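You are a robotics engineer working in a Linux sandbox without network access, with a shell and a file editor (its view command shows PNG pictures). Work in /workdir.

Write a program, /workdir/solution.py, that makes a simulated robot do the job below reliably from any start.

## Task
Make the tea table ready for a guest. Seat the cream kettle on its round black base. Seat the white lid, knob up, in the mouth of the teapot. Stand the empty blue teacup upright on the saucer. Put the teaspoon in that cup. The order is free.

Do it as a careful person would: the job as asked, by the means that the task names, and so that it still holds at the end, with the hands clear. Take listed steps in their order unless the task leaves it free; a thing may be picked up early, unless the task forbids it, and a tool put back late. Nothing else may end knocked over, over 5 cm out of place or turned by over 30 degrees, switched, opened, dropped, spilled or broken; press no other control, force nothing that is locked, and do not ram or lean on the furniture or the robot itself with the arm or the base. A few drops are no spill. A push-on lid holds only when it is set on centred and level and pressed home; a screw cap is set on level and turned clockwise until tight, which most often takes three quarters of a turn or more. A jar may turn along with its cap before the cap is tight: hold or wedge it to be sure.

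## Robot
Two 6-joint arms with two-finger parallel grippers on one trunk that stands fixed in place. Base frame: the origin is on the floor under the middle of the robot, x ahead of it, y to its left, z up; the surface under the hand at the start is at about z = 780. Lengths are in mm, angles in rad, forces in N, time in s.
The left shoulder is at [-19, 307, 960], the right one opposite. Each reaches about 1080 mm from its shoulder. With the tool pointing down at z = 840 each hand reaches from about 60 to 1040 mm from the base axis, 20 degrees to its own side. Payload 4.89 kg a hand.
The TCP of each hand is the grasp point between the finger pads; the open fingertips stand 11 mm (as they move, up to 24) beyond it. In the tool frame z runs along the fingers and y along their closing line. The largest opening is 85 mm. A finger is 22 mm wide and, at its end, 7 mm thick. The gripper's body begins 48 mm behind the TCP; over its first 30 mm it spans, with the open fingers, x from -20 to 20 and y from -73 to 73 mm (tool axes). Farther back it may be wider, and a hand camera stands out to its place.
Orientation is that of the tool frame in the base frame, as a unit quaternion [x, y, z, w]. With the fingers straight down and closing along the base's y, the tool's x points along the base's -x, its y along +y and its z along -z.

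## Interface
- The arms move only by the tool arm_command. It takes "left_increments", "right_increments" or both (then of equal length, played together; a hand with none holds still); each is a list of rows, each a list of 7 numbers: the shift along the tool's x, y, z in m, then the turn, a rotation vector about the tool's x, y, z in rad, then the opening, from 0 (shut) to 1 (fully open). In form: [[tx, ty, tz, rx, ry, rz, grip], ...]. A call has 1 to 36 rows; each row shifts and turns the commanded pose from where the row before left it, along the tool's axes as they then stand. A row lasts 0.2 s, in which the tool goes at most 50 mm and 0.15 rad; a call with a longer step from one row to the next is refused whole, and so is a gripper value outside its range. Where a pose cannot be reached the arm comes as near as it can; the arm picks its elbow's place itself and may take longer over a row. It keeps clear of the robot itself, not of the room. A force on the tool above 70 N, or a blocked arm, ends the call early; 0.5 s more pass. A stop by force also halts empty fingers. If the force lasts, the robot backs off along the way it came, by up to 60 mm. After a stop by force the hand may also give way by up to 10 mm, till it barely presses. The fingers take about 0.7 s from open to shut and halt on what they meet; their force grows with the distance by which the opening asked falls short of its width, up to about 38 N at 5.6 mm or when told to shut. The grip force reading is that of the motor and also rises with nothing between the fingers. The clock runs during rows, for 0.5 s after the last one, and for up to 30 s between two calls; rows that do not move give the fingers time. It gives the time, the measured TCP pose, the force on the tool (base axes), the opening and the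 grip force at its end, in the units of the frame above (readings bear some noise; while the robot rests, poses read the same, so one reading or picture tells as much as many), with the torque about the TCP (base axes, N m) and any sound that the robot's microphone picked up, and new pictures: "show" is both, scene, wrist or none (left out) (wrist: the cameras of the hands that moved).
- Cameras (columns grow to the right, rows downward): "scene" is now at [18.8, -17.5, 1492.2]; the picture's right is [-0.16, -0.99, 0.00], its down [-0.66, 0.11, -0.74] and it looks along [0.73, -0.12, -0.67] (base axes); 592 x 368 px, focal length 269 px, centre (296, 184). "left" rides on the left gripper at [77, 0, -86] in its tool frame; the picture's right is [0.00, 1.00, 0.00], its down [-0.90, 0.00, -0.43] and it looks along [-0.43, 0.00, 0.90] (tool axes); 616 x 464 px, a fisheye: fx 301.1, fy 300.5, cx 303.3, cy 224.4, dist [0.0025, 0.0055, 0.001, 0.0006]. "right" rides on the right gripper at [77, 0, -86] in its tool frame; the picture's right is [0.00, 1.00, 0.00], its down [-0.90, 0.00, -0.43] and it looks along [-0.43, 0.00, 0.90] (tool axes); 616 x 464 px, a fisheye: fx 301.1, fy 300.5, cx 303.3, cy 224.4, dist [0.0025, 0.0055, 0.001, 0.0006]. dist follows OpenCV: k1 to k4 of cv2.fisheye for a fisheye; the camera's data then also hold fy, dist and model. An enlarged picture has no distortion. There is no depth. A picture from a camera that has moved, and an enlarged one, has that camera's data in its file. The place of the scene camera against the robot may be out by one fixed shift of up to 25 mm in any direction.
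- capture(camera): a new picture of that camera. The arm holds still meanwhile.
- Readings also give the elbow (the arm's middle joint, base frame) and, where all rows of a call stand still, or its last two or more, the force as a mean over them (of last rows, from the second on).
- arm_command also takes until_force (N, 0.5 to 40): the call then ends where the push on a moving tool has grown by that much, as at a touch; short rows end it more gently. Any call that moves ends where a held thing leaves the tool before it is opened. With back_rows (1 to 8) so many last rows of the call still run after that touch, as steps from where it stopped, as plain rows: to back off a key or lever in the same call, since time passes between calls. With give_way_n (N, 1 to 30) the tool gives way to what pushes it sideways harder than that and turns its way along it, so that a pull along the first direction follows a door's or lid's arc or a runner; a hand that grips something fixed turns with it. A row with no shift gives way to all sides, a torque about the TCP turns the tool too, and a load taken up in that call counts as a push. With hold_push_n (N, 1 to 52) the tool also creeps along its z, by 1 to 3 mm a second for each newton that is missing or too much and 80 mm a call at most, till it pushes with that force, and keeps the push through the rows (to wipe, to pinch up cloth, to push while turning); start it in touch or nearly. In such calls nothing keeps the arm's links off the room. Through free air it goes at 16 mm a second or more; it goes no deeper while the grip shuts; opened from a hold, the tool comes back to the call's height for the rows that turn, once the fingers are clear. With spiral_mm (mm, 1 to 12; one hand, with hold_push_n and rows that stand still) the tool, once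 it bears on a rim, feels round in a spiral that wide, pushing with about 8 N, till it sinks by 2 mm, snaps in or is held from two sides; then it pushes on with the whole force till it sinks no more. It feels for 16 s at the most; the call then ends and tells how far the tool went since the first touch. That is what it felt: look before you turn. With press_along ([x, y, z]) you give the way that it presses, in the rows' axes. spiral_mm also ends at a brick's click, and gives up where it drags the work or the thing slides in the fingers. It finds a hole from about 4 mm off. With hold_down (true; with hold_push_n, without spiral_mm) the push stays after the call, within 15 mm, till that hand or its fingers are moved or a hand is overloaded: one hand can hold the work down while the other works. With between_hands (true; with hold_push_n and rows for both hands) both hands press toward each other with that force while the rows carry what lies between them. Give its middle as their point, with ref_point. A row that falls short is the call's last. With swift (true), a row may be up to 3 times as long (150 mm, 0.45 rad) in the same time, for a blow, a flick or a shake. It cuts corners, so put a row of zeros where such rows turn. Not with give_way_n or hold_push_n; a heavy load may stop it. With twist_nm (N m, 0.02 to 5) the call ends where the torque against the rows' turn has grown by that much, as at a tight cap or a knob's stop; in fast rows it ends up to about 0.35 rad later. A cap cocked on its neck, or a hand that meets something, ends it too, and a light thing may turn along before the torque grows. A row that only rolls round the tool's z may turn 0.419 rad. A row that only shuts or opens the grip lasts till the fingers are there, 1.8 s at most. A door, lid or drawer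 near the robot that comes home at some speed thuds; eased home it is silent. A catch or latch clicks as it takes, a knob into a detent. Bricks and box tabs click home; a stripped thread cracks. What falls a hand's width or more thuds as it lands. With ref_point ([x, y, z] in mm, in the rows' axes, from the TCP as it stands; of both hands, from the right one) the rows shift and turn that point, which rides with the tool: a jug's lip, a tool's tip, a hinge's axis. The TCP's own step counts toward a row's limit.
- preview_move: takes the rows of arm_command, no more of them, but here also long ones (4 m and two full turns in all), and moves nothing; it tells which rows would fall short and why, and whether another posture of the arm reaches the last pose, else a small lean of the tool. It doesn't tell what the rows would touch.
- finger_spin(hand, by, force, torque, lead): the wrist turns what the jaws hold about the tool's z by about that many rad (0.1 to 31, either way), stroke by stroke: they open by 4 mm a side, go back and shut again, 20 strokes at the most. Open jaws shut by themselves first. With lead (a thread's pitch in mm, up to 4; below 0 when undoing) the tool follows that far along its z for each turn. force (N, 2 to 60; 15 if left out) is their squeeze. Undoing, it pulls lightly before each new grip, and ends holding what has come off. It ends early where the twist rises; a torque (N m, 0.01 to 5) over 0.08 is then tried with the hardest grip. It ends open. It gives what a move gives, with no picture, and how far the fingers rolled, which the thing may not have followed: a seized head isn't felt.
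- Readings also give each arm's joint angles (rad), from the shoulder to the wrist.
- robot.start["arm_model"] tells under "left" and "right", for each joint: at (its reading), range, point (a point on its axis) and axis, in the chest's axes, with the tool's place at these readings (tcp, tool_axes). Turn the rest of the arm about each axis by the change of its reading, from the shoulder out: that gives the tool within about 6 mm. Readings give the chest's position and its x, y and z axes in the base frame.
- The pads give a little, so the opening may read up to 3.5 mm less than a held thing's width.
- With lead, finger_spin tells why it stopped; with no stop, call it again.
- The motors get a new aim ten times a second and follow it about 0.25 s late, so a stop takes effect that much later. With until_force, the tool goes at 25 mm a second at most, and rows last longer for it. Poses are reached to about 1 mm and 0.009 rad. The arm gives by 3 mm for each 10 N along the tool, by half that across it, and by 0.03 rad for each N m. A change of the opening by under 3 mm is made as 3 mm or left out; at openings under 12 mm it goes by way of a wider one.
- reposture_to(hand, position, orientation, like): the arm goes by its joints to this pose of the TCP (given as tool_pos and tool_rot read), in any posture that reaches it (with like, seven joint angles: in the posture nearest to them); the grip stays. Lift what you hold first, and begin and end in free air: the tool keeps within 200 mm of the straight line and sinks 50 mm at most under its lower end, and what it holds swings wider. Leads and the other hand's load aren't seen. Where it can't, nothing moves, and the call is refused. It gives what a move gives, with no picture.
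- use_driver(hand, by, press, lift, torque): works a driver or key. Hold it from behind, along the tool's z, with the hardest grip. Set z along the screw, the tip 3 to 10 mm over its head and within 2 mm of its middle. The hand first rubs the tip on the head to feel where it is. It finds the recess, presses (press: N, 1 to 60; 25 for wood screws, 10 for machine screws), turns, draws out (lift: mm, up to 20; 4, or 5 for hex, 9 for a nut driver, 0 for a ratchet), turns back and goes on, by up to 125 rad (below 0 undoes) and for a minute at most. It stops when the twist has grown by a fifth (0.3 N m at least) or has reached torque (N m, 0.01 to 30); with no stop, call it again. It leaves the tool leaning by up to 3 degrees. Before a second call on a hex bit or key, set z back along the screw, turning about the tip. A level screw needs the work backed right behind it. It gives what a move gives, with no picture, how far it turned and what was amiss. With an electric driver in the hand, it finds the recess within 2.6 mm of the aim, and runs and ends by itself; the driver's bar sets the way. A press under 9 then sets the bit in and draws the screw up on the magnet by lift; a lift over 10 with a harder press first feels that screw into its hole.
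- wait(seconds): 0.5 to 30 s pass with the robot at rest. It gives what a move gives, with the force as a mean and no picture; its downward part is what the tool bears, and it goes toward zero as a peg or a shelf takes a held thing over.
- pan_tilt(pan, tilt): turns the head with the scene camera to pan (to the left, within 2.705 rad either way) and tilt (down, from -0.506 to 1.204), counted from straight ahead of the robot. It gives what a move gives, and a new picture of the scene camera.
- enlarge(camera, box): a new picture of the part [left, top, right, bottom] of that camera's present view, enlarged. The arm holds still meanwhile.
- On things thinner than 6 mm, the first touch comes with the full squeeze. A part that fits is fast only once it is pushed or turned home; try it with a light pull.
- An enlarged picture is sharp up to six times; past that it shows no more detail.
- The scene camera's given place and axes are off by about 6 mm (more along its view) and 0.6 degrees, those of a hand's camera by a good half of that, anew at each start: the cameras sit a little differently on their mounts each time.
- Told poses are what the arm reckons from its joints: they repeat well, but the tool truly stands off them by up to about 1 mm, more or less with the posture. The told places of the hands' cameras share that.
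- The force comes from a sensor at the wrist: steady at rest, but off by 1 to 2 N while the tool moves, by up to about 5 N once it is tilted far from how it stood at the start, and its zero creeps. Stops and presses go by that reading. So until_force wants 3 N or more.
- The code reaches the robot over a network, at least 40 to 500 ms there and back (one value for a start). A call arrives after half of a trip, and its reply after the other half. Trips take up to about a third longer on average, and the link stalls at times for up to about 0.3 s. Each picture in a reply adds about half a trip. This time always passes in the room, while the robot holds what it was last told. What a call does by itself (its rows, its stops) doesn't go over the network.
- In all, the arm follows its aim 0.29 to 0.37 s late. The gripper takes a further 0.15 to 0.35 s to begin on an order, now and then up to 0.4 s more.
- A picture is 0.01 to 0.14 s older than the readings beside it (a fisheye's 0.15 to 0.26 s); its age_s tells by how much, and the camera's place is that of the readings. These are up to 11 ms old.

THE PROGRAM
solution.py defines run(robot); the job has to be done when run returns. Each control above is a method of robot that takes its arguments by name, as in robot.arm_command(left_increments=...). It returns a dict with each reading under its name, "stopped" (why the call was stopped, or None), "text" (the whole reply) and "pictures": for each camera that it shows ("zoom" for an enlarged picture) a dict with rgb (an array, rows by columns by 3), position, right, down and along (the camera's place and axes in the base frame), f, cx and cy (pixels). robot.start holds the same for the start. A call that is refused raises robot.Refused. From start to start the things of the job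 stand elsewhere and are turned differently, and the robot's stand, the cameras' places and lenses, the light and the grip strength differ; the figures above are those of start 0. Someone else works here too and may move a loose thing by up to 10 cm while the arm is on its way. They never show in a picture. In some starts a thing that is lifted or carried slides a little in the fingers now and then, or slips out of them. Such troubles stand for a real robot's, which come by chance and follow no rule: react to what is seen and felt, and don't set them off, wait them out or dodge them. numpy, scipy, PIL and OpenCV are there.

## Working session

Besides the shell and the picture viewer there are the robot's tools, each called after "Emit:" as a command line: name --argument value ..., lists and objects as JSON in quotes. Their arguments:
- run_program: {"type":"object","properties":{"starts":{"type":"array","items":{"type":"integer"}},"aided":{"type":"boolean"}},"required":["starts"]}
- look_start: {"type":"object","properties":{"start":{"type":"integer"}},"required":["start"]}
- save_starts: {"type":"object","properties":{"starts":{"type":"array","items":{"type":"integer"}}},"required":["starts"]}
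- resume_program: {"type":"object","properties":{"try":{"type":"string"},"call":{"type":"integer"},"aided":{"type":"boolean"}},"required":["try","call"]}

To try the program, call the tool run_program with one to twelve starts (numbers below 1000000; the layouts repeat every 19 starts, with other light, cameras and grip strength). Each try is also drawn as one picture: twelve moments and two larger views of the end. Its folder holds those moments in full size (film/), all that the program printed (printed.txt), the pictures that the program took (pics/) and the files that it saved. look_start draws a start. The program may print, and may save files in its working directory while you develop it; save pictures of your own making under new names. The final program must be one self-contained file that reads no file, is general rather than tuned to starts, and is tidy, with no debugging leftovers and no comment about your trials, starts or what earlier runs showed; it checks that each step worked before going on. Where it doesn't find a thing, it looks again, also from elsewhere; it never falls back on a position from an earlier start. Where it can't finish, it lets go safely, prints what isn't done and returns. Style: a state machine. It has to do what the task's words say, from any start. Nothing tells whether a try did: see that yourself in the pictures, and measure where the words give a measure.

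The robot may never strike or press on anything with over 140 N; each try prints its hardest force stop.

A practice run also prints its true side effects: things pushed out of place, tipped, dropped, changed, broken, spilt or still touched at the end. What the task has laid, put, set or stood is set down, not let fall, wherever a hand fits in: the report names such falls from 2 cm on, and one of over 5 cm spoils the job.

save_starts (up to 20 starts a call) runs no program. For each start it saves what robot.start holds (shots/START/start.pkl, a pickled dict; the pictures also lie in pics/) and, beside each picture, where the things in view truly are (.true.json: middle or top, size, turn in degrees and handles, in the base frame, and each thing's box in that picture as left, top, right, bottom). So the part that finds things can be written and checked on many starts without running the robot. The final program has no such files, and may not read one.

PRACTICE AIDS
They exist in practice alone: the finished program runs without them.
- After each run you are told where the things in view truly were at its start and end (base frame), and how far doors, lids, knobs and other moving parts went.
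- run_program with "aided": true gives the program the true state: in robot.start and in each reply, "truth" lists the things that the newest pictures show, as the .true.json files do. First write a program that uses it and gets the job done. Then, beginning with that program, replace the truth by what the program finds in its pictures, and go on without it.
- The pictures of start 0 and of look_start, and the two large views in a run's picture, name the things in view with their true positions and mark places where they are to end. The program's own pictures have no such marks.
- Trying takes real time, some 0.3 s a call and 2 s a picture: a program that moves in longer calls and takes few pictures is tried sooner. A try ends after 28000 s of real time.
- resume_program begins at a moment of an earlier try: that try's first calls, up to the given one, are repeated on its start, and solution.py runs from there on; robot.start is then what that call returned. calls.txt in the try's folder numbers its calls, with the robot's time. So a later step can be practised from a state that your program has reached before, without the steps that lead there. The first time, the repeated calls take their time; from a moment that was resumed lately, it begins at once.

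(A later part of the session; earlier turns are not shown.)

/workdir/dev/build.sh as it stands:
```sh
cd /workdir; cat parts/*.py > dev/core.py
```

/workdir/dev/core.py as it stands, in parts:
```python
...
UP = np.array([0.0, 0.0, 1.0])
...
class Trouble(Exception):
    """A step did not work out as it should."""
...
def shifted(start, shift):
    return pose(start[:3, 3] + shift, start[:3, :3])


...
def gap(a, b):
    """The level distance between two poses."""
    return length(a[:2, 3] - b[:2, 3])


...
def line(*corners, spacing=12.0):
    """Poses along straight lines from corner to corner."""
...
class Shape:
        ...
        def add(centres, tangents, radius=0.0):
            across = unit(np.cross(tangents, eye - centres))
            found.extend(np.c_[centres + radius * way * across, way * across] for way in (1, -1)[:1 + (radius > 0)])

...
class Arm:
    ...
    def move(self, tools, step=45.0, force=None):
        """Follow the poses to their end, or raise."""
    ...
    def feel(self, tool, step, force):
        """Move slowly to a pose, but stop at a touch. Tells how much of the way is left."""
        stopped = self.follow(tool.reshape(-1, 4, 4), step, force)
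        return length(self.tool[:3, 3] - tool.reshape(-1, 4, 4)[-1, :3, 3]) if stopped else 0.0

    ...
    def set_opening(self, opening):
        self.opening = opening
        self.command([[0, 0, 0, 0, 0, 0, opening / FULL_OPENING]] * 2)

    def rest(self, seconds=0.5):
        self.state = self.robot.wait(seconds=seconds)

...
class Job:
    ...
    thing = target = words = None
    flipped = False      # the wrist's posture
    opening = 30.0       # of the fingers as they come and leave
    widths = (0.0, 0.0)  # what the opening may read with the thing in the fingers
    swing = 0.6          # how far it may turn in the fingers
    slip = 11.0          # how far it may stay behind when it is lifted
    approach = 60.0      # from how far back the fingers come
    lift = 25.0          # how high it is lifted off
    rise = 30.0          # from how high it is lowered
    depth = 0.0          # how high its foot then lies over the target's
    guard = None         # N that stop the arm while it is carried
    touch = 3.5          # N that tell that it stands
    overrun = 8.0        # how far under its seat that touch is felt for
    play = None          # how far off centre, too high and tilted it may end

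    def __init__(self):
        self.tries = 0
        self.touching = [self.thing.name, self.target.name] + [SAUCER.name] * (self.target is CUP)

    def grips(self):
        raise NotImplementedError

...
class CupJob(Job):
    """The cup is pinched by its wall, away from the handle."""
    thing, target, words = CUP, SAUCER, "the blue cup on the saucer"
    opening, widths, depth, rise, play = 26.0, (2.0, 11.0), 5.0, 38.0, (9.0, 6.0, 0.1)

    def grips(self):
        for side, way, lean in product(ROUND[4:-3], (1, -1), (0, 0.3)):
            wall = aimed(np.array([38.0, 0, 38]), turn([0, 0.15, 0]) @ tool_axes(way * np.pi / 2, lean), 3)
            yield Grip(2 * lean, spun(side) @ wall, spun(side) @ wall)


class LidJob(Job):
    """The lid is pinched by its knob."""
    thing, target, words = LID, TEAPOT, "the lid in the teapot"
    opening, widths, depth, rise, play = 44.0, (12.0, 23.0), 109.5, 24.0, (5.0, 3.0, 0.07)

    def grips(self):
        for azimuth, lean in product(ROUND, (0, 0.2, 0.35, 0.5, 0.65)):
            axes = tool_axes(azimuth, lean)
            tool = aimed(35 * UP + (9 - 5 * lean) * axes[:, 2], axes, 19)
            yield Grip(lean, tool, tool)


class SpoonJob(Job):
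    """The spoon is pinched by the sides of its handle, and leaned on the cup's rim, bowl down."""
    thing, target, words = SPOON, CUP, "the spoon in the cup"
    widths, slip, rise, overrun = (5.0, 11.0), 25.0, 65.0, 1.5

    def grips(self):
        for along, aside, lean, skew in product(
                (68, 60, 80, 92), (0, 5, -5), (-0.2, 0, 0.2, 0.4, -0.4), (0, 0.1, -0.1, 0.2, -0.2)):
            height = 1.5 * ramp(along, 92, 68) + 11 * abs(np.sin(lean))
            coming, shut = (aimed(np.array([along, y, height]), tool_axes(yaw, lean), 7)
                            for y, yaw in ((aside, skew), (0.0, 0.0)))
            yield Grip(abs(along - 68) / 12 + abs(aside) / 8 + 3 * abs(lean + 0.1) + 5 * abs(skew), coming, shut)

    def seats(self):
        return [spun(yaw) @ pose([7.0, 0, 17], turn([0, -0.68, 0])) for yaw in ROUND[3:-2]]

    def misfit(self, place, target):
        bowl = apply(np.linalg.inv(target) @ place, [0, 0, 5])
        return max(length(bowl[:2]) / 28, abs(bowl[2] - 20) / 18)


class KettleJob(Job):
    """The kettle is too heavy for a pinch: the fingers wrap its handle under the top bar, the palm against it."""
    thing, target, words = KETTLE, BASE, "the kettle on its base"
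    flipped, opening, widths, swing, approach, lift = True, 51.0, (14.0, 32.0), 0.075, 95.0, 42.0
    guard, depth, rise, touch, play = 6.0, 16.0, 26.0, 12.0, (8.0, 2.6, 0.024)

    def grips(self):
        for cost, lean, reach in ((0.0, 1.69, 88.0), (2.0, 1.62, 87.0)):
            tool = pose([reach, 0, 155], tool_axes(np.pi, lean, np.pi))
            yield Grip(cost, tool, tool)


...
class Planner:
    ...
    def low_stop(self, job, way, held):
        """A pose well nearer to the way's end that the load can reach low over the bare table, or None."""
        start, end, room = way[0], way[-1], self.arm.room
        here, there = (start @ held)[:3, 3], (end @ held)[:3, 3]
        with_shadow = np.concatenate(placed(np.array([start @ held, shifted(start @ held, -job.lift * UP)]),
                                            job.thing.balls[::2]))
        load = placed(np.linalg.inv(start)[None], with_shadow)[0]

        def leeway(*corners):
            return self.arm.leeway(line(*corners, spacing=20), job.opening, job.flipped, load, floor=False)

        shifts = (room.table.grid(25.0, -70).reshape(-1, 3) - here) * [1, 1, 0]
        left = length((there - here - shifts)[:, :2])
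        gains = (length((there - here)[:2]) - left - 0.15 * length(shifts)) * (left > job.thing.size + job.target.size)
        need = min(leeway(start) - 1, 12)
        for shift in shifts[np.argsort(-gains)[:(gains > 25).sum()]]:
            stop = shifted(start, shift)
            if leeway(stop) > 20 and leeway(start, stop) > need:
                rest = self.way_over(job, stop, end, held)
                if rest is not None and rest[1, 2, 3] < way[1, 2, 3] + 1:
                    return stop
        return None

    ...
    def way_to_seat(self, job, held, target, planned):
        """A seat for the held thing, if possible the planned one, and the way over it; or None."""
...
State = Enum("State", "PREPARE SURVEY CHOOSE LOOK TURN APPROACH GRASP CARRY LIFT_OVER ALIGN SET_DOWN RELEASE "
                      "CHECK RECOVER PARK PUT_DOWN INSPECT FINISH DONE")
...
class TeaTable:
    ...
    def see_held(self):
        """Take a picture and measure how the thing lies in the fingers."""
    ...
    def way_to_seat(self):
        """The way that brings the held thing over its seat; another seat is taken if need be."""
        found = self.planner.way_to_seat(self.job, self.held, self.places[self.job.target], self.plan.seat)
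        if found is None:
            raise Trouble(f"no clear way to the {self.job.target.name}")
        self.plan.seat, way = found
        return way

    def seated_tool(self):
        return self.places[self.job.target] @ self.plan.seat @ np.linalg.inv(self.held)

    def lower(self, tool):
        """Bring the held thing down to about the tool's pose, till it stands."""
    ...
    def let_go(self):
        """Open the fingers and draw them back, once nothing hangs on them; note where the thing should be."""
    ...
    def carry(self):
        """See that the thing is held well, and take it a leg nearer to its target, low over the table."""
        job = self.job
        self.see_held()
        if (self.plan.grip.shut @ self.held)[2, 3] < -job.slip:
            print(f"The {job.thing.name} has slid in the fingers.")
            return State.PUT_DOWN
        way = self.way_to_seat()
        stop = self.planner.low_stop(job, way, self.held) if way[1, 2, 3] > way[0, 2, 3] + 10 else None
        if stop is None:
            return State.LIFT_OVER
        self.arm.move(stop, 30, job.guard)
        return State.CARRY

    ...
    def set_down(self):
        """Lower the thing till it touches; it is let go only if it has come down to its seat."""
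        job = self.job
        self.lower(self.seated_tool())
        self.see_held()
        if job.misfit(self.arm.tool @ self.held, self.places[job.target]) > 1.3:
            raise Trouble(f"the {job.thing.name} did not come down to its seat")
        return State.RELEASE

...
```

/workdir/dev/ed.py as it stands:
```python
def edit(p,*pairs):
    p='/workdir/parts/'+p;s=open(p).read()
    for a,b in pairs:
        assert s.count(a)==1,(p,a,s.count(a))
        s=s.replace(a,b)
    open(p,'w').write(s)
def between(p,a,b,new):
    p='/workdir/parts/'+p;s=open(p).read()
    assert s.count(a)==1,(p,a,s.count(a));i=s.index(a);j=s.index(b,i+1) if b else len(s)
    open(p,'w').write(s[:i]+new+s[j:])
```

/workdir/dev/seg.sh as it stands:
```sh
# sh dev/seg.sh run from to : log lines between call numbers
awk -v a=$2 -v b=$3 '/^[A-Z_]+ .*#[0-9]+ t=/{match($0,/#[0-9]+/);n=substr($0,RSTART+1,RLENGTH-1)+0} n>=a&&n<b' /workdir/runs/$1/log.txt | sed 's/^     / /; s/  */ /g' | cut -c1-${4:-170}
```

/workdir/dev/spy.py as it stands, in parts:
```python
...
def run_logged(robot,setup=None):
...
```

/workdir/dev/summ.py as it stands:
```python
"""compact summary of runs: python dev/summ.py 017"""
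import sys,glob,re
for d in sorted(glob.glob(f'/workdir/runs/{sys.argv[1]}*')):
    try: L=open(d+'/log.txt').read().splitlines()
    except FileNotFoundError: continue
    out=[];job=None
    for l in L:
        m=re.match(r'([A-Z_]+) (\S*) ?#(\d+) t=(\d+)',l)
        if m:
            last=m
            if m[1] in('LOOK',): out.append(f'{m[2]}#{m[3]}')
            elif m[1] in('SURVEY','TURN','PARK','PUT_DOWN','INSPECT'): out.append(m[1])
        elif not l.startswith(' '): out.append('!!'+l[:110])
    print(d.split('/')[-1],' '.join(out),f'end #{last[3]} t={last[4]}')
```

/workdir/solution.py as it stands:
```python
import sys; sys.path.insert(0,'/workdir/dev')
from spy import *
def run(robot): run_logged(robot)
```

View /tmp/v1.png

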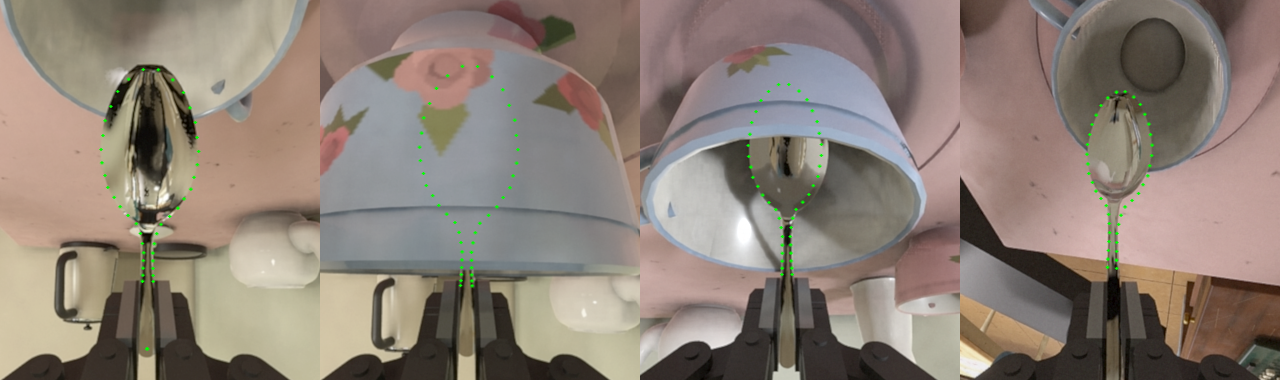

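```bash
cd /workdir && PYTHONPATH=dev python - <<'E'
from ed import *
edit('60_jobs.py',('(left > job.thing.size + job.target.size)','(left > job.berth)'),
('''    rise = 30.0          # from how high it is lowered
''','''    berth = 130.0        # how near to the target it is carried at that height
    rise = 38.0          # from how high it is lowered
'''),
('''    opening, widths, depth, rise, play = 26.0, (2.0, 11.0), 5.0, 38.0, (9.0, 6.0, 0.1)''','''    opening, widths, depth, play = 26.0, (2.0, 11.0), 5.0, (9.0, 6.0, 0.1)'''),
('''    opening, widths, depth, rise, play = 44.0, (12.0, 23.0), 109.5, 24.0, (5.0, 3.0, 0.07)''','''    opening, widths, berth, depth, rise, play = 44.0, (12.0, 23.0), 175.0, 109.5, 24.0, (5.0, 3.0, 0.07)'''),
('''    guard, depth, rise, touch, play = 6.0, 16.0,''','''    guard, berth, depth, rise, touch, play = 6.0, 190.0, 16.0,'''),
('''    play = None ''','''    shows_seated = True  # whether the hand's camera still sees it there
    play = None '''),
('''    widths, slip, rise, overrun = (5.0, 11.0), 25.0, 65.0, 1.5''','''    widths, slip, rise, overrun, shows_seated = (5.0, 11.0), 25.0, 65.0, 1.5, False'''))
edit('70_machine.py',('''        way = self.way_to_seat()
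        stop = self.planner.low_stop(job, way, self.held) if way[1, 2, 3] > way[0, 2, 3] + 10 else None
''','''        stop = self.planner.low_stop(job, self.way_to_seat(), self.held)
'''),('''        self.lower(self.seated_tool())
        self.see_held()
''','''        self.lower(self.seated_tool())
        if job.shows_seated:
            self.see_held()
'''))
E
sh dev/build.sh; awk 'length>120' dev/core.py; OMP_NUM_THREADS=1 timeout 550 python dev/sim.py 0 19 | cut -d' ' -f1,5,11-
```

```text
L0 OK 4 cup:345@43 spoon:135@126 lid:177@134 turn kettle:193@42 
L1 OK 3 cup:133@43 spoon:134@127 lid:175@134 turn kettle:193@42 
L2 OK 4 cup:135@43 spoon:158@127 lid:178@134 turn kettle:198@42 
L3 OK 3 cup:137@43 spoon:130@127 lid:183@134 turn kettle:191@42 
L4 OK 3 cup:130@43 spoon:159@126 lid:177@134 turn kettle:194@42 
L5 OK 3 cup:132@43 spoon:154@127 lid:180@134 turn kettle:196@42 
L6 OK 3 cup:133@43 spoon:140@127 lid:178@134 turn kettle:194@42 
L7 OK 2 cup:146@43 spoon:134@127 lid:186@133 kettle:210@42 
L8 OK 3 cup:136@43 spoon:136@126 lid:189@134 turn kettle:199@42 
L9 OK 3 cup:134@43 spoon:131@126 lid:182@134 turn kettle:191@42 
L10 OK 2 cup:137@43 spoon:145@126 lid:177@134 kettle:194@42 
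L11 OK 2 cup:140@43 spoon:131@121 lid:218@134 kettle:201@42 
L12 OK 4 cup:134@43 spoon:135@125 lid:176@134 turn kettle:196@42 
L13 OK 2 cup:136@43 spoon:163@127 lid:182@134 kettle:193@42 
L14 OK 10 cup:138@43 spoon:215@124 lid:182@133 turn turn kettle:193@42 
L15 OK 4 cup:290@43 spoon:135@127 lid:177@133 turn kettle:194@42 
L16 OK 5 cup:143@43 spoon:152@126 lid:176@134 turn kettle:190@42 
L17 OK 3 cup:140@43 spoon:139@128 lid:170@134 turn kettle:192@42 
L18 OK 2 cup:137@43 spoon:134@127 lid:178@134 kettle:191@42 
```

```bash
cd /workdir && cat > dev/droptest.py <<'E'
"""dev: lets each thing fall once somewhere on its high leg, to practise the recovery"""
import sys; sys.path.insert(0,'/workdir/dev')
from spy import *
WHICH=('cup','spoon','lid')
def run(robot):
    rng=np.random.default_rng(int(robot.start['pictures']['scene']['rgb'].sum())%100000);dropped=set();l0=TeaTable.lift_over
    def lift_over(self):
        name=self.job.thing.name
        if name in dropped or name not in WHICH: return l0(self)
        dropped.add(name);w=self.way_to_seat();p=line(*w[1:3],spacing=4)
        far=np.array([gap(t@self.held,w[2]@self.held) for t in p]);want=rng.uniform(15,125);k=np.abs(far-want).argmin()
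        self.arm.move(np.array([w[1],p[k]]),30,self.job.guard);print(f'DROP {name} {far[k]:.0f} from target')
        if name=='kettle':
            self.arm.feel(shifted(self.arm.tool,-45*UP),3,12);self.let_go();return State.CHOOSE
        self.arm.set_opening(self.arm.width+9);self.arm.rest();self.arm.set_opening(0.)
        raise Trouble('dropped on purpose')
    TeaTable.lift_over=lift_over
    run_logged(robot)
E
cp dev/droptest.py solution.py
```

```text
(no output)
```

Emit:
run_program --starts '[209,210,211,212,213]' --aided true

```text
start 209: the program ran to its end; ended at 778 s after 411 calls; force stops 0; side effects: teapot lid was dropped, not set down; picture: runs/026_start209/film.png
truly, at the start (base frame, mm): kettle middle [961.0, -580.0, 938.0], turned 59.0 degrees; kettle base middle [1123.0, -339.0, 851.0], turned -91.0 degrees; teapot lid middle [724.0, -190.0, 860.0], turned 145.0 degrees; teapot middle [899.0, -72.0, 899.0], turned 112.0 degrees; floral teacup middle [767.0, -470.0, 868.0], turned -118.0 degrees; floral saucer middle [433.0, -113.0, 849.0], turned -110.0 degrees; teaspoon middle [644.0, -374.0, 847.0], turned 79.0 degrees; floral teacup middle [572.0, 49.0, 868.0], turned 45.0 degrees; milk jug middle [678.0, 126.0, 890.0], turned 45.0 degrees; Q key middle [419.0, -654.0, 841.0], slid to -0.0 (shut 0.0, open 6.0); A key middle [397.0, -643.0, 833.0], slid to -0.0 (shut 0.0, open 6.0); W key middle [404.0, -669.0, 841.0], slid to -0.0 (shut 0.0, open 6.0); S key middle [383.0, -658.0, 833.0], slid to -0.0 (shut 0.0, open 6.0); Z key middle [375.0, -633.0, 825.0], slid to -0.0 (shut 0.0, open 6.0); E key middle [390.0, -684.0, 841.0], slid to -0.0 (shut 0.0, open 6.0); X key middle [361.0, -648.0, 825.0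], slid to -0.0 (shut 0.0, open 6.0)
truly, at the end (base frame, mm): kettle middle [1091.0, -339.0, 954.0], turned 179.0 degrees; kettle base middle [1123.0, -339.0, 851.0], turned -91.0 degrees; teapot lid middle [738.0, -206.0, 862.0], turned 80.0 degrees; teapot middle [899.0, -72.0, 899.0], turned 112.0 degrees; floral teacup middle [431.0, -125.0, 873.0], turned -105.0 degrees; floral saucer middle [432.0, -113.0, 849.0], turned -110.0 degrees; teaspoon middle [451.0, -143.0, 896.0], turned 117.0 degrees; floral teacup middle [916.0, -637.0, 1448.0], turned -136.0 degrees; floral teacup middle [572.0, 49.0, 868.0], turned 45.0 degrees; tea tin middle [805.0, -745.0, 1471.0], turned -134.0 degrees; milk jug middle [678.0, 126.0, 890.0], turned 45.0 degrees
truly, parts that move: Q key slides from 0 (shut) to 6 (open) mm: -0 at the start, -0 to -0 on the way, -0 at the end; A key slides from 0 (shut) to 6 (open) mm: -0 at the start, -0 to -0 on the way, -0 at the end; W key slides from 0 (shut) to 6 (open) mm: -0 at the start, -0 to -0 on the way, -0 at the end; S key slides from 0 (shut) to 6 (open) mm: -0 at the start, -0 to -0 on the way, -0 at the end; Z key slides from 0 (shut) to 6 (open) mm: -0 at the start, -0 to -0 on the way, -0 at the end; E key slides from 0 (shut) to 6 (open) mm: -0 at the start, -0 to -0 on the way, -0 at the end; X key slides from 0 (shut) to 6 (open) mm: -0 at the start, -0 to -0 on the way, -0 at the end; D key slides from 0 (shut) to 6 (open) mm: -0 at the start, -0 to -0 on the way, -0 at the end

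start 210: the program ran to its end; ended at 482 s after 303 calls; force stops 0; side effects: teapot lid was dropped, not set down; picture: runs/026_start210/film.png
truly, at the start (base frame, mm): kettle middle [935.0, -606.0, 938.0], turned -115.0 degrees; kettle base middle [1021.0, -284.0, 851.0], turned -164.0 degrees; teapot lid middle [802.0, -395.0, 860.0], turned 116.0 degrees; teapot middle [780.0, 26.0, 899.0], turned -60.0 degrees; floral teacup middle [663.0, -334.0, 868.0], turned -46.0 degrees; floral saucer middle [467.0, -165.0, 849.0], turned 105.0 degrees; teaspoon middle [723.0, -206.0, 847.0], turned 131.0 degrees; floral teacup middle [510.0, 73.0, 868.0], turned 45.0 degrees; milk jug middle [615.0, 150.0, 890.0], turned 45.0 degrees; Q key middle [419.0, -654.0, 841.0], slid to -0.0 (shut 0.0, open 6.0); A key middle [397.0, -643.0, 833.0], slid to -0.0 (shut 0.0, open 6.0); Z key middle [375.0, -633.0, 825.0], slid to -0.0 (shut 0.0, open 6.0); W key middle [404.0, -669.0, 841.0], slid to -0.0 (shut 0.0, open 6.0); S key middle [383.0, -658.0, 833.0], slid to -0.0 (shut 0.0, open 6.0); X key middle [361.0, -648.0, 825.0], slid to -0.0 (shut 0.0, open 6.0); E key middle [390.0, -684.0, 841.0], slid to -0.0 (shut 0.0, open 6.0)
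truly, at the end (base frame, mm): kettle middle [990.0, -274.0, 954.0], turned 164.0 degrees; kettle base middle [1021.0, -284.0, 851.0], turned -164.0 degrees; teapot lid middle [915.0, -116.0, 862.0], turned 158.0 degrees; teapot middle [780.0, 26.0, 899.0], turned -60.0 degrees; floral teacup middle [472.0, -175.0, 873.0], turned -61.0 degrees; floral saucer middle [466.0, -165.0, 849.0], turned 104.0 degrees; teaspoon middle [498.0, -177.0, 896.0], turned 167.0 degrees; floral teacup middle [510.0, 73.0, 868.0], turned 45.0 degrees; milk jug middle [615.0, 150.0, 890.0], turned 45.0 degrees; floral teacup middle [916.0, -637.0, 1448.0], turned -136.0 degrees; tea tin middle [805.0, -745.0, 1471.0], turned -134.0 degrees; kettle lid middle [1016.0, -282.0, 1055.0], turned to -0.0 degrees (shut 0.0, open 82.0)
truly, parts that move: Q key slides from 0 (shut) to 6 (open) mm: -0 at the start, -0 to -0 on the way, -0 at the end; A key slides from 0 (shut) to 6 (open) mm: -0 at the start, -0 to -0 on the way, -0 at the end; Z key slides from 0 (shut) to 6 (open) mm: -0 at the start, -0 to -0 on the way, -0 at the end; W key slides from 0 (shut) to 6 (open) mm: -0 at the start, -0 to -0 on the way, -0 at the end; S key slides from 0 (shut) to 6 (open) mm: -0 at the start, -0 to -0 on the way, -0 at the end; X key slides from 0 (shut) to 6 (open) mm: -0 at the start, -0 to -0 on the way, -0 at the end; E key slides from 0 (shut) to 6 (open) mm: -0 at the start, -0 to -0 on the way, -0 at the end; kettle lid turns from 0 (shut) to 82 (open) degrees: -0 at the start, -0 to -0 on the way, -0 at the end

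start 211: the program ran to its end; ended at 563 s after 297 calls; force stops 0; side effects: teapot lid was dropped, not set down; picture: runs/026_start211/film.png
truly, at the start (base frame, mm): kettle middle [913.0, -587.0, 938.0], turned 45.0 degrees; kettle base middle [1085.0, -294.0, 851.0], turned 27.0 degrees; teapot lid middle [853.0, -427.0, 860.0], turned -159.0 degrees; teapot middle [927.0, -116.0, 899.0], turned -144.0 degrees; floral teacup middle [667.0, -358.0, 868.0], turned -136.0 degrees; floral saucer middle [547.0, -185.0, 849.0], turned 49.0 degrees; teaspoon middle [735.0, -284.0, 847.0], turned 146.0 degrees; floral teacup middle [520.0, -3.0, 868.0], turned 45.0 degrees; milk jug middle [626.0, 74.0, 890.0], turned 45.0 degrees; kettle lid middle [893.0, -607.0, 1039.0], turned to -0.0 degrees (shut 0.0, open 82.0); Q key middle [419.0, -654.0, 841.0], slid to -0.0 (shut 0.0, open 6.0)
truly, at the end (base frame, mm): kettle middle [1052.0, -294.0, 954.0], turned -179.0 degrees; kettle base middle [1085.0, -294.0, 851.0], turned 27.0 degrees; teapot lid middle [931.0, -302.0, 862.0], turned -166.0 degrees; teapot middle [927.0, -116.0, 899.0], turned -144.0 degrees; floral teacup middle [546.0, -201.0, 873.0], turned -129.0 degrees; floral saucer middle [546.0, -184.0, 849.0], turned 49.0 degrees; teaspoon middle [584.0, -197.0, 899.0], turned 173.0 degrees; floral teacup middle [916.0, -637.0, 1448.0], turned -136.0 degrees; milk jug middle [626.0, 74.0, 890.0], turned 45.0 degrees; tea tin middle [805.0, -745.0, 1471.0], turned -134.0 degrees; floral teacup middle [520.0, -3.0, 868.0], turned 45.0 degrees
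truly, parts that move: kettle lid turns from 0 (shut) to 82 (open) degrees: -0 at the start, -0 to -0 on the way, -0 at the end; Q key slides from 0 (shut) to 6 (open) mm: -0 at the start, -0 to -0 on the way, -0 at the end; kettle switch turns from 0 (shut) to 14 (open) degrees: -0 at the start, -0 to -0 on the way, 0 at the end; A key slides from 0 (shut) to 6 (open) mm: -0 at the start, -0 to -0 on the way, -0 at the end; Z key slides from 0 (shut) to 6 (open) mm: -0 at the start, -0 to -0 on the way, -0 at the end; W key slides from 0 (shut) to 6 (open) mm: -0 at the start, -0 to -0 on the way, -0 at the end

start 212: the program ran to its end; ended at 478 s after 238 calls; force stops 1, the hardest at 70 N; side effects: clean teacup tipped; teapot lid was dropped, not set down; picture: runs/026_start212/film.png
truly, at the start (base frame, mm): kettle middle [889.0, -516.0, 938.0], turned -156.0 degrees; kettle base middle [1137.0, -368.0, 851.0], turned 53.0 degrees; teapot lid middle [809.0, -267.0, 860.0], turned -120.0 degrees; teapot middle [956.0, -157.0, 899.0], turned 154.0 degrees; floral teacup middle [675.0, -347.0, 868.0], turned 25.0 degrees; floral saucer middle [530.0, -233.0, 849.0], turned 78.0 degrees; teaspoon middle [706.0, -86.0, 847.0], turned -33.0 degrees; floral teacup middle [582.0, 58.0, 868.0], turned 45.0 degrees; Q key middle [419.0, -654.0, 841.0], slid to -0.0 (shut 0.0, open 6.0); A key middle [397.0, -644.0, 833.0], slid to -0.0 (shut 0.0, open 6.0); Z key middle [375.0, -633.0, 825.0], slid to -0.0 (shut 0.0, open 6.0); W key middle [404.0, -669.0, 841.0], slid to -0.0 (shut 0.0, open 6.0); S key middle [382.0, -658.0, 833.0], slid to -0.0 (shut 0.0, open 6.0); X key middle [360.0, -648.0, 825.0], slid to -0.0 (shut 0.0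, open 6.0); E key middle [389.0, -684.0, 841.0], slid to -0.0 (shut 0.0, open 6.0); D key middle [368.0, -673.0, 833.0], slid to -0.0 (shut 0.0, open 6.0)
truly, at the end (base frame, mm): kettle middle [951.0, -378.0, 945.0], turned 150.0 degrees; kettle base middle [1141.0, -366.0, 851.0], turned 56.0 degrees; teapot lid middle [829.0, -270.0, 862.0], turned -47.0 degrees; teapot middle [956.0, -157.0, 899.0], turned 154.0 degrees; floral teacup middle [640.0, -262.0, 867.0], turned 47.0 degrees; floral saucer middle [530.0, -234.0, 849.0], turned 79.0 degrees; teaspoon middle [706.0, -86.0, 847.0], turned -33.0 degrees; kettle lid middle [957.0, -394.0, 1048.0], turned to -0.0 degrees (shut 0.0, open 82.0); floral teacup middle [916.0, -637.0, 1448.0], turned -136.0 degrees; floral teacup middle [582.0, 58.0, 868.0], turned 45.0 degrees; tea tin middle [805.0, -745.0, 1471.0], turned -134.0 degrees; milk jug middle [688.0, 136.0, 890.0], turned 45.0 degrees
truly, parts that move: Q key slides from 0 (shut) to 6 (open) mm: -0 at the start, -0 to -0 on the way, -0 at the end; A key slides from 0 (shut) to 6 (open) mm: -0 at the start, -0 to -0 on the way, -0 at the end; Z key slides from 0 (shut) to 6 (open) mm: -0 at the start, -0 to -0 on the way, -0 at the end; W key slides from 0 (shut) to 6 (open) mm: -0 at the start, -0 to -0 on the way, -0 at the end; S key slides from 0 (shut) to 6 (open) mm: -0 at the start, -0 to -0 on the way, -0 at the end; X key slides from 0 (shut) to 6 (open) mm: -0 at the start, -0 to -0 on the way, -0 at the end; E key slides from 0 (shut) to 6 (open) mm: -0 at the start, -0 to -0 on the way, -0 at the end; D key slides from 0 (shut) to 6 (open) mm: -0 at the start, -0 to -0 on the way, -0 at the end

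start 213: the program ran to its end; ended at 596 s after 275 calls; force stops 1, the hardest at 70 N; side effects: clean teacup tipped; teapot lid was dropped, not set down; picture: runs/026_start213/film.png
truly, at the start (base frame, mm): kettle middle [978.0, -524.0, 938.0], turned -158.0 degrees; kettle base middle [1076.0, -268.0, 851.0], turned -147.0 degrees; teapot lid middle [735.0, -238.0, 860.0], turned 130.0 degrees; teapot middle [806.0, -12.0, 899.0], turned -90.0 degrees; floral teacup middle [665.0, -390.0, 868.0], turned -11.0 degrees; floral saucer middle [567.0, -183.0, 849.0], turned -172.0 degrees; teaspoon middle [843.0, -371.0, 847.0], turned -26.0 degrees; floral teacup middle [611.0, 88.0, 868.0], turned 45.0 degrees; Q key middle [419.0, -654.0, 841.0], slid to -0.0 (shut 0.0, open 6.0); A key middle [397.0, -644.0, 833.0], slid to -0.0 (shut 0.0, open 6.0); W key middle [404.0, -669.0, 841.0], slid to -0.0 (shut 0.0, open 6.0)
truly, at the end (base frame, mm): kettle middle [1044.0, -260.0, 954.0], turned 165.0 degrees; kettle base middle [1076.0, -268.0, 851.0], turned -147.0 degrees; teapot lid middle [749.0, -117.0, 860.0], turned 40.0 degrees; teapot middle [806.0, -12.0, 899.0], turned -89.0 degrees; floral teacup middle [646.0, -322.0, 867.0], turned -15.0 degrees; floral saucer middle [567.0, -183.0, 849.0], turned -172.0 degrees; teaspoon middle [843.0, -371.0, 847.0], turned -26.0 degrees; floral teacup middle [611.0, 88.0, 868.0], turned 45.0 degrees; milk jug middle [717.0, 166.0, 890.0], turned 45.0 degrees
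truly, parts that move: Q key slides from 0 (shut) to 6 (open) mm: -0 at the start, -0 to -0 on the way, -0 at the end; A key slides from 0 (shut) to 6 (open) mm: -0 at the start, -0 to -0 on the way, -0 at the end; W key slides from 0 (shut) to 6 (open) mm: -0 at the start, -0 to -0 on the way, -0 at the end; kettle lid turns from 0 (shut) to 82 (open) degrees: -0 at the start, -0 to -0 on the way, -0 at the end; kettle switch turns from 0 (shut) to 14 (open) degrees: -0 at the start, -0 to -0 on the way, 0 at the end; Z key slides from 0 (shut) to 6 (open) mm: -0 at the start, -0 to -0 on the way, -0 at the end; S key slides from 0 (shut) to 6 (open) mm: -0 at the start, -0 to -0 on the way, -0 at the end; E key slides from 0 (shut) to 6 (open) mm: -0 at the start, -0 to -0 on the way, -0 at the end
conds=seconds)
                 ~~~~~~~~~~~~~~~^^^^^^^^^^^^^^^^^
  File "/workdir/dev/spy.py", line 22, in call
    if s.n>700 or time.time()-s.t0>1500: raise RuntimeError('dev cap reached')
                                         ^^^^^^^^^^^^^^^^^^^^^^^^^^^^^^^^^^^^^
RuntimeError: dev cap reached
```

```bash
cd /workdir && python dev/summ.py 026 | sed 's/!!lift_over: dropped on purpose PUT_DOWN//g' | cut -c1-900
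```

```text
026_start209 SURVEY cup#22 !!DROP cup 47 from target  cup#49 lid#59 !!DROP lid 90 from target  lid#85 !!look: the lid is not near its last place kettle#94 TURN kettle#112 !!carry: the kettle hangs askew PUT_DOWN cup#138 cup#150 cup#160 SURVEY SURVEY kettle#212 TURN kettle#228 cup#262 cup#272 spoon#304 !!DROP spoon 74 from target  spoon#330 SURVEY SURVEY INSPECT !!Not done: the lid in the teapot. end #410 t=775
026_start210 SURVEY cup#22 !!DROP cup 31 from target  cup#48 !!grasp: a move was cut short (stopped in row 7 (right hand): the held thing left the tool; the commanded pose i PUT_DOWN lid#66 !!carry: a move was cut short (stopped in row 5 (right hand): the held thing left the tool; the commanded pose i PUT_DOWN lid#85 !!DROP lid 83 from target  kettle#112 TURN kettle#130 cup#167 spoon#195 !!DROP spoon 29 from target  spoon#220 !!look: no grip on the spoon is within reach spoon#226 lid#254 !!look: no grip on the lid is within reach lid#260 !!look: no grip on the lid is within reach lid#266 !!look: no grip on the lid is within reach lid#272 !!look: no grip on the lid is within reach lid#278 !!look: no grip on the lid is within reach lid#284 !!look: the lid is not near its last place INSPECT !!Not done: the lid in the teapot. end #302 t=480
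026_start211 SURVEY cup#22 !!DROP cup 31 from target  cup#49 spoon#58 !!DROP spoon 115 from target  spoon#82 lid#112 !!DROP lid 84 from target  lid#139 !!look: the lid is not near its last place kettle#148 TURN kettle#166 SURVEY SURVEY SURVEY SURVEY INSPECT !!Not done: the lid in the teapot. end #296 t=560
026_start212 SURVEY cup#22 !!DROP cup 68 from target  cup#49 !!look: the cup is not near its last place lid#58 !!DROP lid 84 from target  lid#82 !!look: the lid is not near its last place kettle#91 TURN kettle#108 !!lift_over: a move was cut short (stopped in row 7 (right hand): the force on the tool changed by as much as wa PARK !!park: a move was cut short (stopped in row 5 (right hand): the force on the tool changed by as much as was ask PUT_DOWN !!put_down: the fingers caught on something as they left PUT_DOWN SURVEY SURVEY SURVEY SURVEY kettle#228 !!look: the kettle is not near its last place INSPECT !!Not done: the blue cup on the saucer. !!Not done: the spoon in the cup. !!Not done: the lid in the teapot. !!Not done: the kettle on its base. end #237 t=474
026_start213 SURVEY cup#22 !!The cup has slid in the fingers. PUT_DOWN cup#42 !!DROP cup 114 from target  lid#69 !!DROP lid 98 from target  lid#96 !!look: no grip on the lid is within reach kettle#102 TURN kettle#120 !!carry: the kettle hangs askew PUT_DOWN cup#144 !!look: the cup is not near its last place SURVEY lid#176 !!look: no grip on the lid is within reach lid#182 !!look: no grip on the lid is within reach lid#188 !!look: no grip on the lid is within reach kettle#194 !!carry: the kettle hangs askew PUT_DOWN kettle#218 cup#262 !!look: the cup is not near its last place SURVEY !!Traceback (most recent call last): !!RuntimeError: dev cap reached end #271 t=586
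```

```bash
cd /workdir && grep -h -B2 -A6 "askew" runs/026*/log.txt | grep "loose\|askew\|stopped" | cut -c1-150; sh dev/seg.sh 026_start213 30 72 140 | grep -v "^ fit\|find saucer"; grep -h "stopped: .*70\|above" runs/026*/log.txt | cut -c1-220; sh dev/seg.sh 026_start212 118 140 150 | grep -v "^ fit\|^ find"
```

```text
     loose kettle 0.85 [ 963.  -447.3] z23.4 yaw130 tilt11.7 d[-16.3  16.6 -15.7]  TRUE(nose down) [ 963.5 -448.1] z23 yaw133 tilt10.9
carry: the kettle hangs askew
     loose kettle 0.83 [ 962.4 -447.2] z23.4 yaw130 tilt11.8 d[-0.6  0.1  0. ]  TRUE(nose down) [ 963.5 -448.1] z23 yaw133 tilt10.9
     #136 stopped: stopped in row 8 (right hand):  [[-1.5, 0.3, -8.5]]
     loose kettle 0.92 [ 878.6 -547. ] z24.6 yaw172 tilt8.4 d[-22.5   2.3 -17.7]  TRUE(nose down) [ 879.5 -547.5] z27 yaw172 tilt8.0
carry: the kettle hangs askew
     loose kettle 0.91 [ 877.9 -547.2] z24.6 yaw172 tilt8.5 d[-0.6 -0.1  0. ]  TRUE(nose down) [ 879.5 -547.5] z27 yaw172 tilt8.0
     #142 stopped: stopped in row 10 (right hand):  [[1.0, 0.5, -10.3]]
     loose kettle 0.85 [ 859.4 -545.8] z24.0 yaw169 tilt9.6 d[-25.    2.2 -18. ]  TRUE(nose down) [ 860.1 -545.4] z26 yaw171 tilt9.3
carry: the kettle hangs askew
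     loose kettle 0.91 [ 858.9 -545.8] z24.0 yaw171 tilt9.7 d[-0.5  0.   0. ]  TRUE(nose down) [ 860.1 -545.4] z26 yaw171 tilt9.3
     #216 stopped: stopped in row 10 (right hand):  [[1.4, 0.3, -9.2]]
GRASP cup #32 t=66
 #36 opening 0: w 3.2 ff 20 F [0.5 0. 0.4]->[-0.1 1.1 1.2] tool [ 643.6 -428.5 901.9]
CARRY cup #37 t=78
 loose cup 0.93 [ 649.1 -394.5] z7.9 yaw-11 tilt6.7 d[ -1.5 -6.3 -15.8] TRUE [ 650.8 -391.8] z2 yaw-10 tilt7
The cup has slid in the fingers.
PUT_DOWN cup #39 t=80
 #40 stopped: stopped in row 5 (right hand): [[0.6, -0.3, 0.9]]
 #41 opening 26: w 26.0 ff 0 F [ 0.6 -0.3 0.9]->[0.4 0. 0.5] tool [ 643.4 -429.1 913.4]
CHOOSE cup #42 t=88
LOOK cup #42 t=88
 find cup 0.93 [ 649.8 -388.9] z0.0 yaw-9 tilt0.0 TRUE [ 651.8 -388.8] z0 yaw-10 tilt0
APPROACH cup #48 t=97
 #49 opening 26: w 26.0 ff 0 F [-0.2 -0.8 0.3]->[-0.3 -0.8 0.5] tool [ 589.5 -171. 1079.1]
 find cup 0.14 [ 650.2 -389.1] z0.0 yaw-141 tilt0.0 TRUE [ 651.8 -388.8] z0 yaw-10 tilt0
GRASP cup #52 t=103
 #56 opening 0: w 2.7 ff 20 F [0. 0.1 0.4]->[0.2 1.2 0.9] tool [ 643.7 -430.3 901.8]
CARRY cup #57 t=116
 loose cup 0.94 [ 649.1 -390.6] z22.8 yaw-9 tilt0.6 d[-1.3 -1.9 -1.6] TRUE [ 650.8 -391.1] z23 yaw-9 tilt1
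CARRY cup #60 t=120
 loose cup 0.94 [ 636.7 -306.1] z23.2 yaw-9 tilt0.8 d[ 0.2 -0.4 -0. ] TRUE [ 637.8 -306.1] z23 yaw-9 tilt1
LIFT_OVER cup #62 t=121
DROP cup 114 from target
 #64 stopped: stopped in row 2 (right hand): the force on the tool passed its limit at 70 N (the readings are from after the stop); the comm
 #64 opening 12: w 12.1 ff 0 F [ 0.4 -0.4 -1. ]->[0. 0.2 0.2] tool [ 618. -320.5 945.1]
 #66 opening 0: w 0.0 ff 19 F [0. 0.5 0.2]->[0.1 0.1 0.4] tool [ 618. -320.6 945.2]
lift_over: dropped on purpose
RECOVER cup #66 t=128
PUT_DOWN cup #67 t=130
 #68 opening 26: w 26.0 ff 0 F [0.1 0.2 0.8]->[0.2 0.2 0.6] tool [ 618. -320.6 945.2]
CHOOSE cup #69 t=135
LOOK lid #69 t=135
 find lid 0.90 [ 733.4 -237.9] z0.0 yaw0 tilt0.0 TRUE [ 735. -238.] z0 yaw130 tilt0
 find cup 0.21 [ 637.8 -337.7] z0.0 yaw5 tilt0.0 TRUE [ 634. -318.8] z-42 yaw-15 tilt58
 find teapot 0.71 [804.2 -16.6] z0.0 yaw-90 tilt0.0 TRUE [806. -15.] z0 yaw-90 tilt0
     #139 stopped: stopped in row 3 (right hand): the force on the tool passed its limit at 70 N (the readings are from after the stop); the commanded pose is now the me [[-0.5, -3.8, 0.9]]
     #64 stopped: stopped in row 2 (right hand): the force on the tool passed its limit at 70 N (the readings are from after the stop); the commanded pose is now the me [[0.0, 0.2, 0.2]]
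GRASP kettle #120 t=206
 #124 opening 0: w 22.8 ff 27 F [ 2.7 -4.2 2.3]->[ 2.3 -5.1 1.5] tool [ 826. -465.2 995.1]
CARRY kettle #125 t=219
 loose kettle 0.91 [ 913.6 -478.4] z40.8 yaw172 tilt0.3 d[ 0.9 0.2 -1.1] TRUE [ 913.1 -477.9] z41 yaw171 tilt0
CARRY kettle #128 t=224
 loose kettle 0.93 [ 961.7 -446.1] z41.2 yaw172 tilt0.3 d[-0. -0.2 0.1] TRUE [ 961.1 -445.9] z41 yaw171 tilt0
LIFT_OVER kettle #130 t=225
 #131 stopped: stopped in row 7 (right hand): [[2.1, -5.0, 3.0]]
lift_over: a move was cut short (stopped in row 7 (right hand): the force on the tool changed by as much as was asked; the commanded pose now lies on 
RECOVER kettle #131 t=232
 loose kettle 0.58 [1096.7 -394.8] z26.8 yaw167 tilt3.7 d[ 11.6 -2.9 -20.3] TRUE(nose down) [1080. -390.5] z23 yaw167 tilt1.6
PARK kettle #133 t=233
 #134 stopped: stopped in row 5 (right hand): [[2.2, -4.7, -7.8]]
park: a move was cut short (stopped in row 5 (right hand): the force on the tool changed by as much as was asked; the commanded pose now lies on the r
RECOVER kettle #134 t=239
 loose kettle 0.87 [ 991.6 -405.1] z31.2 yaw168 tilt8.9 d[-34.8 7.5 -12.3] TRUE(nose down) [ 987.3 -403.5] z33 yaw167 tilt9.0
PUT_DOWN kettle #136 t=240
 #137 stopped: stopped in row 5 (right hand): [[1.6, -3.8, -4.3]]
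 #138 opening 51: w 52.1 ff 2 F [ 1.6 -3.8 -4.3]->[-0.8 -5.2 0.2] tool [ 927.2 -390.1 1061. ]
 #139 stopped: stopped in row 3 (right hand): the force on the tool passed its limit at 70 N (the readings are from after the stop); the commanded pos
 #140 opening 68: w 69.3 ff 0 F [-0.5 -3.8 0.9]->[-0.4 -3.3 1. ] tool [ 920.8 -388.1 1062.3]
put_down: the fingers caught on something as they left
```

```bash
cd /workdir && sh dev/seg.sh 026_start209 46 59 130 | grep -v "saucer\|lid\|spoon\|full"; sh dev/seg.sh 026_start209 138 172 130 | grep -v "saucer\|lid\|spoon\|full\|opening"|head -24; sh dev/seg.sh 026_start209 272 304 130 | grep -v "saucer\|lid\|spoon\|full\|opening\|find"; sh dev/seg.sh 026_start210 220 254 130 | grep -v "saucer\|lid\|cup\|opening\|find"
```

```text
RECOVER cup #46 t=84
PUT_DOWN cup #47 t=86
 #48 opening 26: w 26.0 ff 0 F [ 0.1 -0.8 0.3]->[ 0. -0.7 0.3] tool [462.8 -97.7 947.2]
CHOOSE cup #49 t=91
LOOK cup #49 t=91
 find cup 0.84 [ 452.3 -113.6] z0.0 yaw-98 tilt0.0 TRUE [ 455.7 -115.7] z0 yaw-98 tilt9
 fit cup 0.20 [ 472.6 -140.2] z-1.7 yaw-107 tilt0.0 d[ 0.7 -3.7 -1.7] TRUE [ 455.7 -115.7] z0 yaw-98 tilt9
 loose cup 0.50 [ 456.7 -123.7] z2.7 yaw-105 tilt2.4 d[-15.3 12.8 2.7] TRUE [ 455.7 -115.7] z0 yaw-98 tilt9
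 fit cup 0.89 [ 451.6 -115.6] z5.1 yaw-98 tilt0.0 d[-0.8 -1.9 5.1] TRUE [ 455.7 -115.7] z0 yaw-98 tilt9
APPROACH cup #55 t=97
 #56 opening 26: w 26.0 ff 0 F [-0.5 -1. 0.1]->[-0.4 -0.8 0.2] tool [ 453.6 -95.7 1079. ]
 find cup 0.53 [ 450.7 -116.5] z0.0 yaw-93 tilt0.0 TRUE [ 455.7 -115.7] z0 yaw-98 tilt9
 fit cup 0.68 [ 452.7 -115.9] z9.1 yaw-97 tilt0.0 d[ 1.1 -0.3 3.9] TRUE [ 455.7 -115.7] z0 yaw-98 tilt9
 loose cup 0.91 [ 459.5 -114.1] z8.5 yaw-97 tilt10.5 d[7.9 1.5 3.4] TRUE [ 455.7 -115.7] z0 yaw-98 tilt9
 fit cup 0.68 [ 452.6 -116. ] z8.8 yaw-94 tilt0.0 d[2. 0.5 8.8] TRUE [ 455.7 -115.7] z0 yaw-98 tilt9
 loose cup 0.91 [ 460.2 -115.7] z7.4 yaw-97 tilt10.7 d[9.6 0.8 7.4] TRUE [ 455.7 -115.7] z0 yaw-98 tilt9
CHOOSE kettle #138 t=262
LOOK cup #138 t=262
 find cup 0.82 [ 452.6 -113.9] z0.0 yaw-98 tilt0.0 TRUE [ 455.7 -115.7] z0 yaw-98 tilt9
 fit cup 0.87 [ 451.1 -116.4] z8.2 yaw-97 tilt0.0 d[-9.2 -0.7 0.8] TRUE [ 455.7 -115.7] z0 yaw-98 tilt9
 fit cup 0.89 [ 451.1 -116.4] z7.7 yaw-98 tilt0.0 d[-1.5 -2.5 7.7] TRUE [ 455.7 -115.7] z0 yaw-98 tilt9
APPROACH cup #146 t=278
 find cup 0.51 [ 452.7 -115.4] z0.0 yaw-95 tilt0.0 TRUE [ 455.7 -115.7] z0 yaw-98 tilt9
 fit cup 0.67 [ 450.2 -116.4] z9.6 yaw-95 tilt0.0 d[-0.9 0. 1.9] TRUE [ 455.7 -115.7] z0 yaw-98 tilt9
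 loose cup 0.92 [ 460.5 -115.4] z7.2 yaw-97 tilt10.5 d[ 9.4 0.9 -0.5] TRUE [ 455.7 -115.7] z0 yaw-98 tilt9
 fit cup 0.70 [ 454.9 -116.2] z7.0 yaw-95 tilt0.0 d[ 2.3 -0.8 7. ] TRUE [ 455.7 -115.7] z0 yaw-98 tilt9
 loose cup 0.94 [ 460.5 -112.9] z8.0 yaw-96 tilt11.3 d[7.8 2.4 8. ] TRUE [ 455.7 -115.7] z0 yaw-98 tilt9
CHOOSE cup #150 t=284
LOOK cup #150 t=284
 find cup 0.80 [ 452.7 -113.9] z0.0 yaw-98 tilt0.0 TRUE [ 455.7 -115.7] z0 yaw-98 tilt9
 fit cup 0.89 [ 451.4 -115.8] z6.8 yaw-97 tilt0.0 d[-9.1 -2.9 -1.2] TRUE [ 455.7 -115.7] z0 yaw-98 tilt9
 fit cup 0.85 [ 451. -116.1] z7.3 yaw-98 tilt0.0 d[-1.7 -2.2 7.3] TRUE [ 455.7 -115.7] z0 yaw-98 tilt9
APPROACH cup #156 t=291
 find cup 0.50 [ 450.8 -116.5] z0.0 yaw-93 tilt0.0 TRUE [ 455.7 -115.7] z0 yaw-98 tilt9
 fit cup 0.66 [ 451.9 -115.9] z9.5 yaw-96 tilt0.0 d[ 0.5 -0. 2.6] TRUE [ 455.7 -115.7] z0 yaw-98 tilt9
 loose cup 0.90 [ 460.4 -115.7] z7.5 yaw-98 tilt10.7 d[9. 0.2 0.7] TRUE [ 455.7 -115.7] z0 yaw-98 tilt9
 fit cup 0.65 [ 450.1 -116.1] z8.5 yaw-93 tilt0.0 d[-0.7 0.4 8.5] TRUE [ 455.7 -115.7] z0 yaw-98 tilt9
 loose cup 0.89 [ 460.1 -116. ] z7.5 yaw-97 tilt10.3 d[9.3 0.5 7.5] TRUE [ 455.7 -115.7] z0 yaw-98 tilt9
CHOOSE cup #160 t=296
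LOOK cup #160 t=296
CHOOSE cup #272 t=526
LOOK cup #272 t=526
 fit cup 0.87 [ 451.8 -115.5] z5.5 yaw-98 tilt0.0 d[-10. -0.2 -1.7] TRUE [ 455.7 -115.7] z0 yaw-98 tilt9
 fit cup 0.86 [ 450.9 -116.3] z7.9 yaw-98 tilt0.0 d[-1.8 -2.3 7.9] TRUE [ 455.7 -115.7] z0 yaw-98 tilt9
APPROACH cup #278 t=533
 fit cup 0.78 [ 450.9 -113.9] z2.3 yaw-98 tilt0.0 d[-0.9 1.6 -3.2] TRUE [ 455.7 -115.7] z0 yaw-98 tilt9
 fit cup 0.76 [ 451. -113.4] z1.6 yaw-98 tilt0.0 d[ 0.4 -0.6 1.6] TRUE [ 455.7 -115.7] z0 yaw-98 tilt9
GRASP cup #282 t=538
CARRY cup #287 t=548
 loose cup 0.84 [ 453.8 -110.9] z32.3 yaw-98 tilt4.9 d[2.1 3. 5.9] TRUE [ 455.9 -115.8] z30 yaw-99 tilt5
LIFT_OVER cup #289 t=550
ALIGN cup #290 t=552
 loose cup 0.84 [ 432.4 -112.9] z43.6 yaw-105 tilt0.1 d[ 0.5 -0.2 0.6] TRUE [ 434.4 -115.1] z46 yaw-106 tilt2
SET_DOWN cup #293 t=555
 #297 stopped: stopped in row 14 (right hand): [[-1.5, -0.1, 0.5]]
 loose cup 0.87 [ 431.8 -111.8] z2.6 yaw-105 tilt0.1 d[-0.1 -0.6 0.4] TRUE [ 434.4 -113.1] z4 yaw-106 tilt2
RELEASE cup #299 t=564
CHECK cup #301 t=570
 fit cup 0.94 [ 433.3 -113.4] z4.8 yaw-105 tilt0.0 d[ 1.5 -1.7 2.2] TRUE [ 434.2 -113. ] z5 yaw-105 tilt0
CHOOSE spoon #220 t=372
LOOK spoon #220 t=372
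 fit spoon 0.65 [ 508.8 -162.6] z0.9 yaw-24 tilt0.0 d[7.4 1.1 0.9] TRUE [ 528.6 -168.5] z-5 yaw-28 tilt23
 loose spoon 0.80 [ 522.2 -159.4] z2.3 yaw-30 tilt4.5 d[20.8 4.3 2.3] TRUE [ 528.6 -168.5] z-5 yaw-28 tilt23
 fit spoon 0.79 [ 530.1 -163.8] z-2.3 yaw-30 tilt0.0 d[-0.7 1.2 -2.3] TRUE [ 528.6 -168.5] z-5 yaw-28 tilt23
look: no grip on the spoon is within reach
RECOVER spoon #226 t=378
CHOOSE spoon #226 t=378
LOOK spoon #226 t=378
 fit spoon 0.76 [ 528.7 -164.1] z0.1 yaw-30 tilt0.0 d[ 6.4 -4.7 -2.2] TRUE [ 528.6 -168.5] z-5 yaw-28 tilt23
 fit spoon 0.78 [ 528.9 -164.2] z-1.3 yaw-30 tilt0.0 d[ 0. 0.2 -1.3] TRUE [ 528.6 -168.5] z-5 yaw-28 tilt23
APPROACH spoon #232 t=385
 fit spoon 0.94 [ 528.8 -163.9] z-1.7 yaw-30 tilt0.0 d[-0.1 0.3 -0.4] TRUE [ 528.6 -168.5] z-5 yaw-28 tilt23
 fit spoon 0.95 [ 528.8 -163.8] z-1.4 yaw-30 tilt0.0 d[-0.4 0.5 -1.4] TRUE [ 528.6 -168.5] z-5 yaw-28 tilt23
GRASP spoon #236 t=390
CARRY spoon #239 t=398
 loose spoon 0.95 [ 528.4 -166.1] z27.8 yaw-29 tilt14.0 d[-0.7 -2.6 4.1] TRUE [ 528.2 -167.2] z19 yaw-27 tilt22
LIFT_OVER spoon #241 t=399
ALIGN spoon #242 t=402
 loose spoon 0.91 [ 468.7 -165.3] z85.5 yaw-15 tilt39.0 d[-1.8 0.2 -1.2] TRUE [ 449.7 -167.7] z85 yaw-10 tilt32
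SET_DOWN spoon #245 t=404
RELEASE spoon #249 t=413
CHECK spoon #251 t=418
 fit spoon 0.54 [ 470.6 -161.3] z19.9 yaw-14 tilt0.0 d[-2.9 3.5 0.1] TRUE [ 451.2 -166.2] z3 yaw-13 tilt43
 loose spoon 0.95 [ 468. -167.8] z10.4 yaw-12 tilt40.4 d[-5.5 -3.1 -9.3] TRUE [ 451.2 -166.2] z3 yaw-13 tilt43
```

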